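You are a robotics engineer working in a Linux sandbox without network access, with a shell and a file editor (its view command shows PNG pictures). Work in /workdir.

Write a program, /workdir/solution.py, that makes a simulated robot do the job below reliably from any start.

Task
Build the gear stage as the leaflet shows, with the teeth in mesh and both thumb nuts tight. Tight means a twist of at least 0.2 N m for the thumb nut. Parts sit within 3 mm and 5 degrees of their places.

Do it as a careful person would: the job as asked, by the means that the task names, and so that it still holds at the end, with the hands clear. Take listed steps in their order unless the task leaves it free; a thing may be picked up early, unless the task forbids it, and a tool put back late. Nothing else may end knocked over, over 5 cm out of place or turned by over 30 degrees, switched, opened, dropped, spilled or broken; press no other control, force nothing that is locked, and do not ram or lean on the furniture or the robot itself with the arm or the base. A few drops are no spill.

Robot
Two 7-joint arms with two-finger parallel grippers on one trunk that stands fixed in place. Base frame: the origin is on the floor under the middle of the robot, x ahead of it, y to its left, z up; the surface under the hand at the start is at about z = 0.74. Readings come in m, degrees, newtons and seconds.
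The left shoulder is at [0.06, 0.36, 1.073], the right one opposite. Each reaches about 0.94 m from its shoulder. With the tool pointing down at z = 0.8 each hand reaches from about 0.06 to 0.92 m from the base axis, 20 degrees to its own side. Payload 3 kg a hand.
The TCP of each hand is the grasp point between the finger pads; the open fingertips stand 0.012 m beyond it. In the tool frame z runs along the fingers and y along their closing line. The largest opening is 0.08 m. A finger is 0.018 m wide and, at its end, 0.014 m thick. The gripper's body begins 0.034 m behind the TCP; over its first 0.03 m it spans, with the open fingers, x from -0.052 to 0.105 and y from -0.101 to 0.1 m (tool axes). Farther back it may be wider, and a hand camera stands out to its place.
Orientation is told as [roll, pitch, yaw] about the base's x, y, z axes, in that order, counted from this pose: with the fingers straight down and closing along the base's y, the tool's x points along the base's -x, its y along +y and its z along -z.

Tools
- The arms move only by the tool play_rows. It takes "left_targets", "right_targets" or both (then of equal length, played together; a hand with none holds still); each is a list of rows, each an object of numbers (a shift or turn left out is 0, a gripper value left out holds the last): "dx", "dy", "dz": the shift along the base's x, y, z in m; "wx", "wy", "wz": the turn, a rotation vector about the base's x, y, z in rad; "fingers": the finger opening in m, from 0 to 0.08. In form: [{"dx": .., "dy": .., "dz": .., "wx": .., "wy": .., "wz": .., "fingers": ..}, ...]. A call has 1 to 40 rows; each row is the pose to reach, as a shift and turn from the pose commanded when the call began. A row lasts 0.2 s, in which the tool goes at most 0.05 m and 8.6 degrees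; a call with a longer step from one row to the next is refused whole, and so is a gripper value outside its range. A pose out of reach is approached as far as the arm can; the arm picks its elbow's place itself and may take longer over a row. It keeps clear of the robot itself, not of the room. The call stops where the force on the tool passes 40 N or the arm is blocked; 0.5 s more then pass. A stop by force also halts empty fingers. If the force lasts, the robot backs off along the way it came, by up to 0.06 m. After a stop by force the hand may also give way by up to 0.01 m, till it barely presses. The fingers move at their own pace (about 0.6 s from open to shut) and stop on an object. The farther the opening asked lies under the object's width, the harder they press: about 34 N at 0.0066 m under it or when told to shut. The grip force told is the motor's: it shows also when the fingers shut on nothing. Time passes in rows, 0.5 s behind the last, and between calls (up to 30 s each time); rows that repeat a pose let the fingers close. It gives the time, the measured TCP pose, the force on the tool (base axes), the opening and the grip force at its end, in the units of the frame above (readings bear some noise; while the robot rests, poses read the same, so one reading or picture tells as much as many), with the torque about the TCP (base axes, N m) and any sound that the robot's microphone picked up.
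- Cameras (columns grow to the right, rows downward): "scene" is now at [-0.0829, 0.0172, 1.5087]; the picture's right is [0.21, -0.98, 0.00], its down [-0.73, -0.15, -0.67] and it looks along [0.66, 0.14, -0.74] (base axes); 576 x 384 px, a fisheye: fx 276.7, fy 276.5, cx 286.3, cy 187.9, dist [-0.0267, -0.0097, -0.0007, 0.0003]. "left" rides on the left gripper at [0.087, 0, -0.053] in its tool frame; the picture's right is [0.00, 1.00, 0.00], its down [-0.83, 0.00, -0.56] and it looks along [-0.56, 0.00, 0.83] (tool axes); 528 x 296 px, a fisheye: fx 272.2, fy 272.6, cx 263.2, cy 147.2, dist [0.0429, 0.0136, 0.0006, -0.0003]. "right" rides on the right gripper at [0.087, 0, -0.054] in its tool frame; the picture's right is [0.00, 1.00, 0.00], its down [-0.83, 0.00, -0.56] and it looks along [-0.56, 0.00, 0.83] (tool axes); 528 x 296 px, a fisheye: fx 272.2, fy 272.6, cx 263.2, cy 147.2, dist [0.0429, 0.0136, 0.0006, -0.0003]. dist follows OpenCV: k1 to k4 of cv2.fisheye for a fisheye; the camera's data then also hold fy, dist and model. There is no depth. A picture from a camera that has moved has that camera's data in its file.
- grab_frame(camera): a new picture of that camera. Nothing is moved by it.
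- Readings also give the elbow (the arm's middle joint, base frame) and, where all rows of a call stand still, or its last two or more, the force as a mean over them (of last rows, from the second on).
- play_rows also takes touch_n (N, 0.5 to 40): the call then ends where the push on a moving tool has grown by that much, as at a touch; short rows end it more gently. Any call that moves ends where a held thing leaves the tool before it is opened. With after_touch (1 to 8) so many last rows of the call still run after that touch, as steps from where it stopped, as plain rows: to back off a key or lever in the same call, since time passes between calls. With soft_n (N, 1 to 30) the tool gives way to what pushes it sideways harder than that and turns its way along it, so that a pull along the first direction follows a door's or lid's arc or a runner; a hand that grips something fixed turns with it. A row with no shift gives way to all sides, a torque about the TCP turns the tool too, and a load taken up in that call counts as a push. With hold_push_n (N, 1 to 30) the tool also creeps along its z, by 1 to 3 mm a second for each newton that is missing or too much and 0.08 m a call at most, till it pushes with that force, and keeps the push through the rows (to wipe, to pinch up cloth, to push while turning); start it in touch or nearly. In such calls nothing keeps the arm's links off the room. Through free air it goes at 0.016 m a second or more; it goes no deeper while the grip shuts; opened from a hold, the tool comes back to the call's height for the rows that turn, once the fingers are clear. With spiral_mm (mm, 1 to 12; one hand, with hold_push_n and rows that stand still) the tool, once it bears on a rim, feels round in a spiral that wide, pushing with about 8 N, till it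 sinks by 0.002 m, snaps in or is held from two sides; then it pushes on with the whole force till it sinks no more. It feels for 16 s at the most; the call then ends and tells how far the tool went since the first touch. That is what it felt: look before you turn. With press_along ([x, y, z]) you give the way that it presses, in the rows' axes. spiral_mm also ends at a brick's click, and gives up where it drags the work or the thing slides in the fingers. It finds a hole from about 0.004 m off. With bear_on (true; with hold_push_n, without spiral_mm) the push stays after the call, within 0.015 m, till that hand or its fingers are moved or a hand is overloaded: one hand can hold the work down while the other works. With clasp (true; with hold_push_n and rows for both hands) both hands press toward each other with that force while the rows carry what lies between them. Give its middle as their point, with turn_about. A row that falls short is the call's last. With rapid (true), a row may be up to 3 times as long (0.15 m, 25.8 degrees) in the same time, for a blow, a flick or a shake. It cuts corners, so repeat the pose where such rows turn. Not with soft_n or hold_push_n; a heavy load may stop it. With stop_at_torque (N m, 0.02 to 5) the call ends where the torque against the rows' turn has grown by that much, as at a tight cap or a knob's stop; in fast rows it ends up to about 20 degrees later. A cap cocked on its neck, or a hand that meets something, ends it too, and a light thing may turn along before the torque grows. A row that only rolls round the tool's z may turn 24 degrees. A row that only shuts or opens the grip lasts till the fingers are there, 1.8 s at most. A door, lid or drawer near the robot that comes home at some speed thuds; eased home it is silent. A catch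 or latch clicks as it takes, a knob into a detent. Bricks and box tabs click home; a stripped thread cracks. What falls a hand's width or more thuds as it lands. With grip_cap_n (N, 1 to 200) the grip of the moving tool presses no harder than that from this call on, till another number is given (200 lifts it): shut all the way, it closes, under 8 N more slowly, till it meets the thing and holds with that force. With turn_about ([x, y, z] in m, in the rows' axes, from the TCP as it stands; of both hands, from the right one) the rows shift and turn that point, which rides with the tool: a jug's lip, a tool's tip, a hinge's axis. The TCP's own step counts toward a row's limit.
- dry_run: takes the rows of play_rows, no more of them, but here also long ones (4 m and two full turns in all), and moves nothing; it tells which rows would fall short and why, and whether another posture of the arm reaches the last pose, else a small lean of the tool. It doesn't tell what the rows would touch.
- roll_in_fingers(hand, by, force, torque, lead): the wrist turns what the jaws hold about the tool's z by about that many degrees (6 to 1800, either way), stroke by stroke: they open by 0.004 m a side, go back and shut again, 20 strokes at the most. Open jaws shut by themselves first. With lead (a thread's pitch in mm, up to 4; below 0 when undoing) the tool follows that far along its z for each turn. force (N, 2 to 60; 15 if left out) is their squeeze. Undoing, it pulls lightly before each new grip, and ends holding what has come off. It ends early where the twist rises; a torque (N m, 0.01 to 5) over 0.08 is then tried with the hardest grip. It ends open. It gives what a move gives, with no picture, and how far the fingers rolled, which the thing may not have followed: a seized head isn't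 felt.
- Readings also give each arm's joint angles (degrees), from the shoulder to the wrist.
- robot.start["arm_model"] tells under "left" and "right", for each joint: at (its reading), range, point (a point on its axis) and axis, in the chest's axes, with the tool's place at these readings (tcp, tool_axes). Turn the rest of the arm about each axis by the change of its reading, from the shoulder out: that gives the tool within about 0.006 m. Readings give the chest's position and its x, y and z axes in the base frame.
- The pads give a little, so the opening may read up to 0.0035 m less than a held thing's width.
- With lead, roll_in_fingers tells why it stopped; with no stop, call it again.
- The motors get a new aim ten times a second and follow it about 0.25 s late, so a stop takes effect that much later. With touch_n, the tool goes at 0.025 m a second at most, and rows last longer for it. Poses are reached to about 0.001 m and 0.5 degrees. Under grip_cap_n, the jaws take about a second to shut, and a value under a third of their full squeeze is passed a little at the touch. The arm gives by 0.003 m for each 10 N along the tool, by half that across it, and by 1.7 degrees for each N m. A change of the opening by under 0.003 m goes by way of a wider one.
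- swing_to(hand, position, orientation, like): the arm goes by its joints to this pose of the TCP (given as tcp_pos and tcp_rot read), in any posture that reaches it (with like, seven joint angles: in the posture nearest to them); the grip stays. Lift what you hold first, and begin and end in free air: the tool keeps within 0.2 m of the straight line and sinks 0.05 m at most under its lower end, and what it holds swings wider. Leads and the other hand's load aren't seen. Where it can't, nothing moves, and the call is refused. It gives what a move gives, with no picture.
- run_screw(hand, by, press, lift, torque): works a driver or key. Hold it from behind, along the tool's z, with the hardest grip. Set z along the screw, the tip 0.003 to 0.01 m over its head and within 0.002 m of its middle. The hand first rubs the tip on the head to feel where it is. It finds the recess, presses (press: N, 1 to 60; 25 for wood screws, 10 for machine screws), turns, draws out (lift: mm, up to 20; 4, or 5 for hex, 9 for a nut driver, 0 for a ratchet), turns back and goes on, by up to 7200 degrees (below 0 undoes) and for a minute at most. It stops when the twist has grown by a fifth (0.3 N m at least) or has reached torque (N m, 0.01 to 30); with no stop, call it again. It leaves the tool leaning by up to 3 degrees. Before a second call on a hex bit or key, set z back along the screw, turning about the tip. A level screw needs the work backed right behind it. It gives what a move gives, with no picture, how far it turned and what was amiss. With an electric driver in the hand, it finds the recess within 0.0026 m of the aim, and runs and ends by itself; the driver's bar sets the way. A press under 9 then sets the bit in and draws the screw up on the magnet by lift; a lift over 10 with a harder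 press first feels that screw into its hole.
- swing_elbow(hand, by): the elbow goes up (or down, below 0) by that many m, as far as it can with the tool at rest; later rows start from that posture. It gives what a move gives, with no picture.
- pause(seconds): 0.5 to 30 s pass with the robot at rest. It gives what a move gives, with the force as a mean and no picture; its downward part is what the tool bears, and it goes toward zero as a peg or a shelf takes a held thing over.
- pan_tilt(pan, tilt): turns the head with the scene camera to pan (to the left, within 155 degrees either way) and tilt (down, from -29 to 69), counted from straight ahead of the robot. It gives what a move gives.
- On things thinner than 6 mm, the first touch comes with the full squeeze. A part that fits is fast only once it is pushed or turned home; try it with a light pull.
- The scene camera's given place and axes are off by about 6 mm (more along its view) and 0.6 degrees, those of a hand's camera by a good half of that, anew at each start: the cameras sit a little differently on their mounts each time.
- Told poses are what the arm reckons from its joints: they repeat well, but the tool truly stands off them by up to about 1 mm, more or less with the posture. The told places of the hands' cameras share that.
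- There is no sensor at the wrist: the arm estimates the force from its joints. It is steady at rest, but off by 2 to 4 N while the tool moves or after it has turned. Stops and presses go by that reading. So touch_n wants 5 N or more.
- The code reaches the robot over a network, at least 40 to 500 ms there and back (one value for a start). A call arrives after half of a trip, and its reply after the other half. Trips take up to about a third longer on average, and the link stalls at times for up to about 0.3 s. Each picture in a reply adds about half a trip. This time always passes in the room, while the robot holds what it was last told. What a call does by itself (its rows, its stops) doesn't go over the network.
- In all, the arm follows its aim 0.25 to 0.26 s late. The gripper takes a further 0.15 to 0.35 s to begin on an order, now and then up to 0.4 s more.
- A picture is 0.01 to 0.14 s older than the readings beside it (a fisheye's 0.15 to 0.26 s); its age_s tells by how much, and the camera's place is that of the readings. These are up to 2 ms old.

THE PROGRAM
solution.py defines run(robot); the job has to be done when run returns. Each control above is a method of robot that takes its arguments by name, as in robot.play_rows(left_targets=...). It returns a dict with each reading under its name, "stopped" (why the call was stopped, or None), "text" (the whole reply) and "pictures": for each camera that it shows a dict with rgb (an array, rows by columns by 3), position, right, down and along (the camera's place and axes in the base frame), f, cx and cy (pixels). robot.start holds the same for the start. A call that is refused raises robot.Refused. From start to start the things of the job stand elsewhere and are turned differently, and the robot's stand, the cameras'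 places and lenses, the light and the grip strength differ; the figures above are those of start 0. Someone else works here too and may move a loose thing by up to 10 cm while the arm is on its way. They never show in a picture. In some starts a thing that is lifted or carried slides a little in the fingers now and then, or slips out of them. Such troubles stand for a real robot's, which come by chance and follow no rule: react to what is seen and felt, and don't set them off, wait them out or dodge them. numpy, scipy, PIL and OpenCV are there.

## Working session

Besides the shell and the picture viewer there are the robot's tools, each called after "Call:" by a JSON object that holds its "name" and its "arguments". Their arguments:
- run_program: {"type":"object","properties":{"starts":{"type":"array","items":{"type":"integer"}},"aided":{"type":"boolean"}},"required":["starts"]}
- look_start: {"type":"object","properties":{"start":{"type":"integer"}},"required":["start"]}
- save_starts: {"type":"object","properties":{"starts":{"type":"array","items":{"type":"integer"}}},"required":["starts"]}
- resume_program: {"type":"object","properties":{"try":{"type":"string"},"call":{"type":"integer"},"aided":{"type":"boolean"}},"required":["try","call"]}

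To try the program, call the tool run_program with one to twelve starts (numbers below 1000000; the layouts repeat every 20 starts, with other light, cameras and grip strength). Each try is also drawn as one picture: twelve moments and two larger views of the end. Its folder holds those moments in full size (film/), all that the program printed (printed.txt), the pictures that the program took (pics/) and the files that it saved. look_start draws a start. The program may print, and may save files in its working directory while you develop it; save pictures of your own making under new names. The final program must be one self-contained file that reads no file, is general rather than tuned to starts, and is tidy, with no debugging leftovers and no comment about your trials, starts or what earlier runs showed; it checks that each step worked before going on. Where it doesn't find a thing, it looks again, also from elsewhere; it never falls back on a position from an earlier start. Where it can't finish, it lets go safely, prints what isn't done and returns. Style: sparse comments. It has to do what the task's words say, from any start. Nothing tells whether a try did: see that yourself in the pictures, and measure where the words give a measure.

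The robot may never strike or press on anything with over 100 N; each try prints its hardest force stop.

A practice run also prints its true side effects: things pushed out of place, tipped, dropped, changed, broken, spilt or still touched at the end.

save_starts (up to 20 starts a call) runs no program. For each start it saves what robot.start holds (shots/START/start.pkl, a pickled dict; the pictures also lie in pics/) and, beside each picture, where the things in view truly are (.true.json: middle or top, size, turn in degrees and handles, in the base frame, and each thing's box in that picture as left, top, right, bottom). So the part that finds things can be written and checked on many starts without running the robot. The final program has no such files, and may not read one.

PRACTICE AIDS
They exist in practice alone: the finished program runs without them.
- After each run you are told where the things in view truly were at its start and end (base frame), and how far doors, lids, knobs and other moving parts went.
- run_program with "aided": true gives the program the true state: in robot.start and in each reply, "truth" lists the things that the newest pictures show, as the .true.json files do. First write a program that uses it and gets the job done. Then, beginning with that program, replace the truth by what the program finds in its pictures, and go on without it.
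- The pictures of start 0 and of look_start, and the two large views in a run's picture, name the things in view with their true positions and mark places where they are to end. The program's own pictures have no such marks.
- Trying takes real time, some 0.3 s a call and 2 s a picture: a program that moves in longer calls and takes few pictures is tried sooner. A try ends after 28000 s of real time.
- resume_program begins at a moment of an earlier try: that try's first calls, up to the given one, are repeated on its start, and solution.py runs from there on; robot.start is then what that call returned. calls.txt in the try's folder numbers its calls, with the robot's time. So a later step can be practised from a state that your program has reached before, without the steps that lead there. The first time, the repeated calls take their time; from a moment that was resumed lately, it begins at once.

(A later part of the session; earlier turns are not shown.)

Call:
{"name": "run_program", "arguments": {"starts": [31,32,33,34,35,36,37,38,39], "aided": true}}

```text
start 31: the program ran to its end; ended at 266 s after 156 calls; force stops 0; side effects: none; picture: runs/010_start31/film.png
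truly, at the start (base frame, m): axle pin middle [0.69, 0.19, 0.778], turned -90.0 degrees; axle pin middle [0.69, 0.24, 0.778], turned -90.0 degrees; axle pin middle [0.69, 0.29, 0.778], turned -90.0 degrees; brass pinion middle [0.621, 0.333, 0.754], turned 25.0 degrees; double gear middle [0.468, 0.051, 0.759], turned 86.0 degrees; output gear middle [0.679, -0.151, 0.759], turned -56.0 degrees; short spacer middle [0.607, -0.285, 0.754], turned 23.0 degrees; short spacer middle [0.437, -0.044, 0.745], turned -91.0 degrees; long spacer middle [0.765, -0.035, 0.748], turned -90.0 degrees; bridge bar middle [0.685, 0.02, 0.765], turned -90.0 degrees; thumb nut middle [0.701, -0.24, 0.757], turned 91.0 degrees; thumb nut middle [0.564, -0.339, 0.748], turned -149.0 degrees; gear plate middle [0.555, 0.02, 0.79], turned -90.0 degrees; gear kit board middle [0.605, 0.02, 0.754], turned -90.0 degrees; gear stage leaflet middle [0.91, 0.009, 0.873], turned -83.0 degrees
truly, at the end (base frame, m): axle pin middle [0.555, -0.022, 0.792], turned -90.0 degrees; axle pin middle [0.555, 0.02, 0.792], turned -90.0 degrees; axle pin middle [0.555, 0.062, 0.792], turned -90.0 degrees; brass pinion middle [0.621, 0.333, 0.754], turned 25.0 degrees; double gear middle [0.468, 0.052, 0.759], turned 85.0 degrees; output gear middle [0.679, -0.151, 0.759], turned -56.0 degrees; short spacer middle [0.607, -0.285, 0.754], turned 23.0 degrees; short spacer middle [0.437, -0.044, 0.745], turned -91.0 degrees; long spacer middle [0.765, -0.035, 0.748], turned -90.0 degrees; bridge bar middle [0.685, 0.02, 0.765], turned -90.0 degrees; thumb nut middle [0.701, -0.24, 0.757], turned 91.0 degrees; thumb nut middle [0.565, -0.433, 0.748], turned -147.0 degrees
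held thumb nut 0.0 0.0 [ 0.01   -0.453  -0.0985] 0 head pan, tilt: [-25.1, 49.4]

start 32: the program ran to its end; ended at 253 s after 156 calls; force stops 0; side effects: none; picture: runs/010_start32/film.png
truly, at the start (base frame, m): axle pin middle [0.54, 0.19, 0.778], turned -90.0 degrees; axle pin middle [0.54, 0.24, 0.778], turned -90.0 degrees; axle pin middle [0.54, 0.29, 0.778], turned -90.0 degrees; brass pinion middle [0.325, -0.041, 0.754], turned -9.0 degrees; double gear middle [0.375, 0.227, 0.759], turned 148.0 degrees; output gear middle [0.527, -0.298, 0.759], turned -17.0 degrees; short spacer middle [0.406, -0.354, 0.745], turned 38.0 degrees; long spacer middle [0.505, 0.209, 0.76], turned 15.0 degrees; bridge bar middle [0.535, 0.02, 0.765], turned -90.0 degrees; thumb nut middle [0.304, -0.118, 0.75], turned 53.0 degrees; thumb nut middle [0.532, -0.173, 0.757], turned -156.0 degrees; gear stage leaflet middle [0.772, -0.032, 0.873], turned -84.0 degrees; gear kit board middle [0.455, 0.02, 0.754], turned -90.0 degrees; gear plate middle [0.405, 0.02, 0.79], turned -90.0 degrees
truly, at the end (base frame, m): axle pin middle [0.405, -0.022, 0.792], turned -90.0 degrees; axle pin middle [0.405, 0.02, 0.792], turned -90.0 degrees; axle pin middle [0.405, 0.062, 0.792], turned -90.0 degrees; brass pinion middle [0.325, -0.041, 0.754], turned -9.0 degrees; double gear middle [0.375, 0.227, 0.759], turned 148.0 degrees; output gear middle [0.527, -0.299, 0.759], turned -17.0 degrees; short spacer middle [0.406, -0.354, 0.745], turned 38.0 degrees; short spacer middle [0.275, -0.221, 0.745], turned 168.0 degrees; long spacer middle [0.506, 0.21, 0.76], turned 21.0 degrees; bridge bar middle [0.535, 0.02, 0.765], turned -90.0 degrees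; thumb nut middle [0.304, -0.118, 0.75], turned 53.0 degrees; thumb nut middle [0.532, -0.173, 0.757], turned -156.0 degrees

start 33: the program ran to its end; ended at 231 s after 134 calls; force stops 0; side effects: none; picture: runs/010_start33/film.png
truly, at the start (base frame, m): axle pin middle [0.64, 0.09, 0.778], turned -90.0 degrees; axle pin middle [0.64, 0.14, 0.778], turned -90.0 degrees; axle pin middle [0.64, 0.19, 0.778], turned -90.0 degrees; brass pinion middle [0.649, 0.247, 0.751], turned -179.0 degrees; double gear middle [0.484, 0.25, 0.757], turned -62.0 degrees; output gear middle [0.549, -0.474, 0.75], turned -113.0 degrees; short spacer middle [0.594, -0.202, 0.754], turned 166.0 degrees; short spacer middle [0.434, -0.082, 0.754], turned 179.0 degrees; long spacer middle [0.388, -0.095, 0.751], turned -14.0 degrees; bridge bar middle [0.635, -0.08, 0.765], turned -90.0 degrees; thumb nut middle [0.688, -0.375, 0.757], turned 170.0 degrees; thumb nut middle [0.524, -0.265, 0.757], turned -123.0 degrees; gear plate middle [0.505, -0.08, 0.79], turned -90.0 degrees; gear kit board middle [0.555, -0.08, 0.754], turned -90.0 degrees; gear stage leaflet middle [0.852, -0.177, 0.873], turned -91.0 degrees
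truly, at the end (base frame, m): axle pin middle [0.505, -0.123, 0.792], turned -90.0 degrees; axle pin middle [0.505, -0.08, 0.792], turned -90.0 degrees; axle pin middle [0.505, -0.038, 0.792], turned -90.0 degrees; brass pinion middle [0.649, 0.247, 0.751], turned -179.0 degrees; double gear middle [0.484, 0.25, 0.757], turned -62.0 degrees; output gear middle [0.549, -0.474, 0.75], turned -113.0 degrees; short spacer middle [0.594, -0.202, 0.754], turned 166.0 degrees; short spacer middle [0.434, -0.082, 0.754], turned 179.0 degrees; long spacer middle [0.388, -0.094, 0.751], turned -16.0 degrees; bridge bar middle [0.635, -0.08, 0.765], turned -90.0 degrees; thumb nut middle [0.688, -0.375, 0.757], turned 170.0 degrees; thumb nut middle [0.524, -0.265, 0.757], turned -123.0 degrees
held short spacer 0.0172 0.0172 [0.     0.001  0.0015] 2 head pan, tilt: [-7.5, 50.0]

start 34: the program ran to its end; ended at 258 s after 156 calls; force stops 0; side effects: none; picture: runs/010_start34/film.png
truly, at the start (base frame, m): axle pin middle [0.54, 0.14, 0.778], turned -90.0 degrees; axle pin middle [0.54, 0.19, 0.778], turned -90.0 degrees; axle pin middle [0.54, 0.24, 0.778], turned -90.0 degrees; brass pinion middle [0.464, -0.205, 0.754], turned 115.0 degrees; double gear middle [0.298, 0.089, 0.756], turned 118.0 degrees; output gear middle [0.442, -0.369, 0.756], turned -46.0 degrees; short spacer middle [0.317, -0.185, 0.754], turned 66.0 degrees; short spacer middle [0.587, -0.128, 0.754], turned -44.0 degrees; long spacer middle [0.419, 0.322, 0.751], turned -85.0 degrees; bridge bar middle [0.535, -0.03, 0.765], turned -90.0 degrees; thumb nut middle [0.591, -0.328, 0.757], turned 125.0 degrees; thumb nut middle [0.316, -0.014, 0.757], turned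 28.0 degrees; gear stage leaflet middle [0.777, 0.014, 0.873], turned -106.0 degrees; gear kit board middle [0.455, -0.03, 0.754], turned -90.0 degrees; gear plate middle [0.405, -0.03, 0.79], turned -90.0 degrees
truly, at the end (base frame, m): axle pin middle [0.405, -0.072, 0.792], turned -90.0 degrees; axle pin middle [0.405, -0.03, 0.792], turned -90.0 degrees; axle pin middle [0.405, 0.012, 0.792], turned -69.0 degrees; brass pinion middle [0.464, -0.205, 0.754], turned 115.0 degrees; double gear middle [0.298, 0.089, 0.756], turned 118.0 degrees; output gear middle [0.442, -0.369, 0.756], turned -46.0 degrees; short spacer middle [0.317, -0.185, 0.754], turned 66.0 degrees; short spacer middle [0.586, -0.128, 0.754], turned -44.0 degrees; long spacer middle [0.419, 0.322, 0.751], turned -85.0 degrees; bridge bar middle [0.535, -0.03, 0.765], turned -90.0 degrees; thumb nut middle [0.556, -0.27, 0.757], turned 144.0 degrees; thumb nut middle [0.316, -0.014, 0.757], turned 28.0 degrees
STOP stopped in row 11 (right hand): the held thing left the tool; the commanded pose is now the measured one

start 35: the program ran to its end; ended at 232 s after 128 calls; force stops 0; side effects: none; picture: runs/010_start35/film.png
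truly, at the start (base frame, m): axle pin middle [0.54, 0.09, 0.778], turned -90.0 degrees; axle pin middle [0.54, 0.14, 0.778], turned -90.0 degrees; axle pin middle [0.54, 0.19, 0.778], turned -90.0 degrees; brass pinion middle [0.504, -0.163, 0.754], turned 110.0 degrees; double gear middle [0.709, 0.231, 0.75], turned 153.0 degrees; output gear middle [0.3, -0.257, 0.756], turned -16.0 degrees; short spacer middle [0.611, -0.32, 0.748], turned 86.0 degrees; short spacer middle [0.617, -0.148, 0.745], turned -152.0 degrees; long spacer middle [0.306, -0.08, 0.751], turned -7.0 degrees; bridge bar middle [0.535, -0.08, 0.765], turned -90.0 degrees; thumb nut middle [0.38, -0.399, 0.757], turned -127.0 degrees; thumb nut middle [0.581, -0.415, 0.753], turned 17.0 degrees; gear plate middle [0.405, -0.08, 0.79], turned -90.0 degrees; gear kit board middle [0.455, -0.08, 0.754], turned -90.0 degrees; gear stage leaflet middle [0.773, -0.122, 0.873], turned -91.0 degrees
truly, at the end (base frame, m): axle pin middle [0.405, -0.123, 0.792], turned -90.0 degrees; axle pin middle [0.405, -0.08, 0.792], turned -90.0 degrees; axle pin middle [0.405, -0.038, 0.792], turned -90.0 degrees; brass pinion middle [0.504, -0.163, 0.754], turned 110.0 degrees; double gear middle [0.71, 0.232, 0.75], turned 153.0 degrees; output gear middle [0.3, -0.257, 0.756], turned -16.0 degrees; short spacer middle [0.611, -0.32, 0.748], turned 86.0 degrees; short spacer middle [0.617, -0.148, 0.745], turned -152.0 degrees; long spacer middle [0.306, -0.08, 0.751], turned -7.0 degrees; bridge bar middle [0.535, -0.08, 0.765], turned -90.0 degrees; thumb nut middle [0.38, -0.4, 0.757], turned -127.0 degrees; thumb nut middle [0.581, -0.415, 0.753], turned 17.0 degrees

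start 36: the program ran to its end; ended at 215 s after 134 calls; force stops 0; side effects: none; picture: runs/010_start36/film.png
truly, at the start (base frame, m): axle pin middle [0.64, 0.29, 0.778], turned -90.0 degrees; axle pin middle [0.64, 0.34, 0.778], turned -90.0 degrees; axle pin middle [0.64, 0.39, 0.778], turned -90.0 degrees; brass pinion middle [0.431, 0.039, 0.754], turned -71.0 degrees; double gear middle [0.411, 0.425, 0.759], turned -155.0 degrees; output gear middle [0.407, 0.133, 0.758], turned -68.0 degrees; short spacer middle [0.423, -0.213, 0.745], turned -80.0 degrees; short spacer middle [0.649, -0.237, 0.745], turned 173.0 degrees; long spacer middle [0.393, 0.356, 0.751], turned -41.0 degrees; bridge bar middle [0.635, 0.12, 0.765], turned -90.0 degrees; thumb nut middle [0.423, -0.074, 0.757], turned -32.0 degrees; thumb nut middle [0.483, -0.208, 0.752], turned 99.0 degrees; gear plate middle [0.505, 0.12, 0.79], turned -90.0 degrees; gear kit board middle [0.555, 0.12, 0.754], turned -90.0 degrees; gear stage leaflet middle [0.874, 0.089, 0.873], turned -79.0 degrees
truly, at the end (base frame, m): axle pin middle [0.505, 0.078, 0.792], turned -81.0 degrees; axle pin middle [0.505, 0.12, 0.792], turned -90.0 degrees; axle pin middle [0.505, 0.162, 0.792], turned -90.0 degrees; brass pinion middle [0.431, 0.04, 0.754], turned -71.0 degrees; double gear middle [0.411, 0.425, 0.759], turned -155.0 degrees; output gear middle [0.407, 0.133, 0.758], turned -68.0 degrees; short spacer middle [0.423, -0.213, 0.745], turned -80.0 degrees; short spacer middle [0.648, -0.238, 0.745], turned 172.0 degrees; bridge bar middle [0.635, 0.12, 0.765], turned -90.0 degrees; thumb nut middle [0.423, -0.074, 0.757], turned -32.0 degrees; thumb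 nut middle [0.483, -0.208, 0.752], turned 99.0 degrees
held brass pinion 0.0303 0.0303 [-0.001   0.002  -0.0005] 1 head pan, tilt: [12.1, 52.2]

start 37: the program ran to its end; ended at 275 s after 157 calls; force stops 0; side effects: none; picture: runs/010_start37/film.png
truly, at the start (base frame, m): axle pin middle [0.59, 0.19, 0.778], turned -90.0 degrees; axle pin middle [0.59, 0.24, 0.778], turned -90.0 degrees; axle pin middle [0.59, 0.29, 0.778], turned -90.0 degrees; brass pinion middle [0.573, 0.387, 0.745], turned 37.0 degrees; double gear middle [0.506, 0.276, 0.759], turned 60.0 degrees; output gear middle [0.615, -0.288, 0.759], turned 85.0 degrees; short spacer middle [0.326, -0.125, 0.745], turned -105.0 degrees; short spacer middle [0.631, 0.148, 0.754], turned -85.0 degrees; long spacer middle [0.659, 0.312, 0.751], turned -147.0 degrees; bridge bar middle [0.585, 0.02, 0.765], turned -90.0 degrees; thumb nut middle [0.466, -0.191, 0.757], turned -36.0 degrees; thumb nut middle [0.539, -0.06, 0.757], turned -65.0 degrees; gear plate middle [0.455, 0.02, 0.79], turned -90.0 degrees; gear kit board middle [0.505, 0.02, 0.754], turned -90.0 degrees; gear stage leaflet middle [0.819, -0.068, 0.873], turned -103.0 degrees
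truly, at the end (base frame, m): axle pin middle [0.455, -0.023, 0.792], turned -90.0 degrees; axle pin middle [0.455, 0.02, 0.792], turned -90.0 degrees; axle pin middle [0.455, 0.062, 0.792], turned -90.0 degrees; brass pinion middle [0.573, 0.387, 0.745], turned 38.0 degrees; double gear middle [0.506, 0.277, 0.759], turned 63.0 degrees; output gear middle [0.615, -0.288, 0.759], turned 85.0 degrees; short spacer middle [0.326, -0.125, 0.745], turned -106.0 degrees; short spacer middle [0.631, 0.148, 0.754], turned -85.0 degrees; long spacer middle [0.659, 0.312, 0.751], turned -147.0 degrees; bridge bar middle [0.585, 0.02, 0.765], turned -90.0 degrees; thumb nut middle [0.466, -0.191, 0.757], turned -36.0 degrees; thumb nut middle [0.539, -0.059, 0.757], turned -65.0 degrees
held double gear 0.0304 0.0299 [ 0.      0.     -0.0035] 0 head pan, tilt: [27.5, 47.6]
held brass pinion 0.0303 0.0299 [ 0.      0.     -0.0025] 0 head pan, tilt: [27.5, 47.6]

start 38: the program ran to its end; ended at 243 s after 145 calls; force stops 0; side effects: none; picture: runs/010_start38/film.png
truly, at the start (base frame, m): axle pin middle [0.64, 0.19, 0.778], turned -90.0 degrees; axle pin middle [0.64, 0.24, 0.778], turned -90.0 degrees; axle pin middle [0.64, 0.29, 0.778], turned -90.0 degrees; brass pinion middle [0.671, 0.095, 0.754], turned 127.0 degrees; double gear middle [0.411, 0.298, 0.759], turned 47.0 degrees; output gear middle [0.477, -0.267, 0.759], turned -117.0 degrees; short spacer middle [0.387, -0.15, 0.745], turned 59.0 degrees; short spacer middle [0.404, 0.021, 0.745], turned 70.0 degrees; long spacer middle [0.437, 0.13, 0.76], turned 146.0 degrees; bridge bar middle [0.635, 0.02, 0.765], turned -90.0 degrees; thumb nut middle [0.582, 0.122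, 0.757], turned 8.0 degrees; thumb nut middle [0.64, -0.245, 0.757], turned -158.0 degrees; gear stage leaflet middle [0.85, -0.089, 0.873], turned -91.0 degrees; gear plate middle [0.505, 0.02, 0.79], turned -90.0 degrees; gear kit board middle [0.555, 0.02, 0.754], turned -90.0 degrees
truly, at the end (base frame, m): axle pin middle [0.505, -0.023, 0.792], turned -90.0 degrees; axle pin middle [0.505, 0.02, 0.792], turned -91.0 degrees; axle pin middle [0.505, 0.062, 0.792], turned -90.0 degrees; brass pinion middle [0.671, 0.095, 0.754], turned 127.0 degrees; double gear middle [0.411, 0.298, 0.759], turned 47.0 degrees; output gear middle [0.477, -0.267, 0.759], turned -117.0 degrees; short spacer middle [0.384, -0.219, 0.745], turned 71.0 degrees; short spacer middle [0.404, 0.021, 0.745], turned 70.0 degrees; long spacer middle [0.478, 0.07, 0.774], turned 115.0 degrees; bridge bar middle [0.635, 0.02, 0.765], turned -90.0 degrees; thumb nut middle [0.582, 0.122, 0.757], turned 8.0 degrees; thumb nut middle [0.639, -0.245, 0.757], turned -163.0 degrees
pin 1 0.0089 0.0086 [([0.505, 0.02, 0.811], 0), (None, 99)] 0.8211
STOP stopped in row 17 (left hand): the held thing left the tool; the commanded pose is now the measured one
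held long spacer 0.0169 0.0 [-0.0204  0.0387 -0.1087] 0 stopped in row 17 (left hand): the held thing left the tool; the commanded pose is now the measured one
held short spacer 0.0 0.0 [-0.101   0.001  -0.0985] 0 head pan, tilt: [-17.2, 32.7]

start 39: the program ran to its end; ended at 282 s after 156 calls; force stops 0; side effects: none; picture: runs/010_start39/film.png
truly, at the start (base frame, m): axle pin middle [0.69, 0.04, 0.778], turned -90.0 degrees; axle pin middle [0.69, 0.09, 0.778], turned -90.0 degrees; axle pin middle [0.69, 0.14, 0.778], turned -90.0 degrees; brass pinion middle [0.476, -0.039, 0.754], turned -89.0 degrees; double gear middle [0.539, 0.198, 0.758], turned 37.0 degrees; output gear middle [0.652, -0.443, 0.759], turned 3.0 degrees; short spacer middle [0.765, -0.346, 0.745], turned -104.0 degrees; short spacer middle [0.657, -0.367, 0.754], turned -85.0 degrees; long spacer middle [0.468, 0.106, 0.76], turned -141.0 degrees; bridge bar middle [0.685, -0.13, 0.765], turned -90.0 degrees; thumb nut middle [0.633, -0.262, 0.757], turned 132.0 degrees; thumb nut middle [0.432, -0.251, 0.748], turned 178.0 degrees; gear plate middle [0.555, -0.13, 0.79], turned -90.0 degrees; gear kit board middle [0.605, -0.13, 0.754], turned -90.0 degrees; gear stage leaflet middle [0.933, -0.129, 0.873], turned -77.0 degrees
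truly, at the end (base frame, m): axle pin middle [0.555, -0.172, 0.792], turned -90.0 degrees; axle pin middle [0.555, -0.13, 0.792], turned -90.0 degrees; axle pin middle [0.555, -0.088, 0.792], turned -90.0 degrees; brass pinion middle [0.476, -0.039, 0.754], turned -89.0 degrees; double gear middle [0.539, 0.198, 0.758], turned 37.0 degrees; output gear middle [0.652, -0.443, 0.759], turned 3.0 degrees; short spacer middle [0.765, -0.346, 0.745], turned -104.0 degrees; short spacer middle [0.657, -0.367, 0.754], turned -85.0 degrees; long spacer middle [0.467, 0.106, 0.76], turned -141.0 degrees; bridge bar middle [0.685, -0.13, 0.765], turned -90.0 degrees; thumb nut middle [0.633, -0.262, 0.757], turned 133.0 degrees; thumb nut middle [0.432, -0.251, 0.748], turned 178.0 degrees
pin 0 0.009 0.009 [([0.555, -0.173, 0.817], 1), (None, 99)] 0.815
```

```bash
cd /workdir && ls -la && ls src runs && cat src/a_geom.py
```

```text
total 80
drwxr-xr-x  8 agent agent  4096 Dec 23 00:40 .
drwxr-xr-x 22 root  root   4096 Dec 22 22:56 ..
-rw-r--r--  1 agent agent  6061 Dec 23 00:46 collect.py
-rw-r--r--  1 agent agent  2150 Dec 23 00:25 lib0.py
-rw-r--r--  1 agent agent   367 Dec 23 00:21 mont.py
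drwxr-xr-x  2 agent agent  4096 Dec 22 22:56 pics
drwxr-xr-x 27 agent agent  4096 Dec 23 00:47 runs
-rw-r--r--  1 agent agent   388 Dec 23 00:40 sheet.py
drwxr-xr-x 22 agent agent  4096 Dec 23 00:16 shots
-rw-r--r--  1 agent agent 18777 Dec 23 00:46 solution.py
drwxr-xr-x  2 agent agent  4096 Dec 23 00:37 src
drwxr-xr-x  3 agent agent  4096 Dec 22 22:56 start0
drwxr-xr-x  2 agent agent  4096 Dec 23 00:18 tmp
-rw-r--r--  1 agent agent  1400 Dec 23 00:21 vis0.py
runs:
002_start1
004_start0
005_start0
006_start5
007_start5
008_start20
008_start22
009_start21
009_start23
009_start24
009_start25
009_start26
009_start27
009_start28
009_start29
009_start30
010_start31
010_start32
010_start33
010_start34
010_start35
010_start36
010_start37
010_start38
010_start39

src:
a_geom.py
d_room.py
e_hand.py
"""Builds the gear stage of the leaflet: pins, gears, spacers, bridge bar and thumb nuts."""
import itertools

import cv2
import numpy as np
from scipy import ndimage
from scipy.spatial.transform import Rotation

MM = 1e-3
UP = np.array([0.0, 0.0, 1.0])
TOOL_DOWN = np.diag([-1.0, 1.0, -1.0])

# The kit, in the frame of the gear plate: origin on the table under its middle, y toward the motor label.
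TABLE_Z = 0.74
BOARD_TOP, PLATE_TOP, BUSH_TOP, SHOULDER, STUD_TOP = 0.009, 0.021, 0.037, 0.070, 0.092
PIN_FOOT, PIN_TOP, HOLDER_TOP, BAR_REST = 0.023, 0.081, 0.025, 0.021
BOARD_X, BOARD_HALF, PLATE_HALF = 0.05, (0.14, 0.32), (0.042, 0.108)
AXLES = {"motor": 0.042, "middle": 0.0, "output": -0.042}
STUDS = (0.088, -0.088)
HOLDERS = [(0.135, 0.17), (0.135, 0.22), (0.135, 0.27)]
BAR_X, BAR_HALF = 0.13, (0.014, 0.106, 0.004)
LEAFLET_HALF, LEAFLET_LENGTH, LEAFLET_LEAN = 0.21, 0.302, np.radians(29)

# Round parts as tiers of (radius, bottom, top, teeth) about their middle, and the radius of the bore.
SHAPES = {
    "pin": ([(0.005, -0.029, 0.029, 0)], 0.0),
    "pinion": ([(0.016, -0.005, 0.005, 14)], 0.0054),
    "double gear": ([(0.030, -0.0105, -0.0005, 28), (0.016, -0.0005, 0.0105, 14)], 0.0054),
    "output gear": ([(0.030, -0.0105, -0.0005, 28), (0.0115, -0.0005, 0.0105, 0)], 0.0054),
    "short spacer": ([(0.009, -0.0055, 0.0055, 0)], 0.0056),
    "long spacer": ([(0.009, -0.011, 0.011, 0)], 0.0056),
    "nut": ([(0.013, -0.008, 0.008, 0)], 0.004),
}


def unit(v):
    v = np.asarray(v, float)
    return v / (np.linalg.norm(v, axis=-1, keepdims=True) + 1e-12)


def turn(rotvec):
    return Rotation.from_rotvec(rotvec).as_matrix()


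def yawed(degrees):
    return turn(UP * np.radians(degrees))


def tool_axes(angles):
    """Tool axes for (roll, pitch, yaw) in degrees."""
    return Rotation.from_euler("xyz", angles, degrees=True).as_matrix() @ TOOL_DOWN


def angle_between(a, b):
    return float(np.degrees(np.arccos(np.clip(unit(a) @ unit(b), -1, 1))))


def axes_along(z):
    """Some right-handed axes whose third is z."""
    x = unit(np.cross([0.0, 1.0, 0.0] if abs(z[1]) < 0.9 else [1.0, 0.0, 0.0], z))
    return np.column_stack([x, np.cross(z, x), z])


class Frame:
    def __init__(self, pos, axes=None):
        self.pos = np.array(pos, float)
        self.axes = np.eye(3) if axes is None else np.array(axes, float)

    def out(self, points):
        return np.asarray(points, float) @ self.axes.T + self.pos

    def into(self, points):
        return (np.asarray(points, float) - self.pos) @ self.axes

    def times(self, other):
        return Frame(self.out(other.pos), self.axes @ other.axes)

    def inverse(self):
        return Frame(-self.pos @ self.axes, self.axes.T)

    def nudged(self, shift, rotvec=(0.0, 0.0, 0.0)):
        return Frame(self.pos + shift, turn(rotvec) @ self.axes)

    @property
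    def axis(self):
        return self.axes[:, 2]

    @property
    def yaw(self):
        return float(np.degrees(np.arctan2(self.axes[1, 0], self.axes[0, 0])))
```

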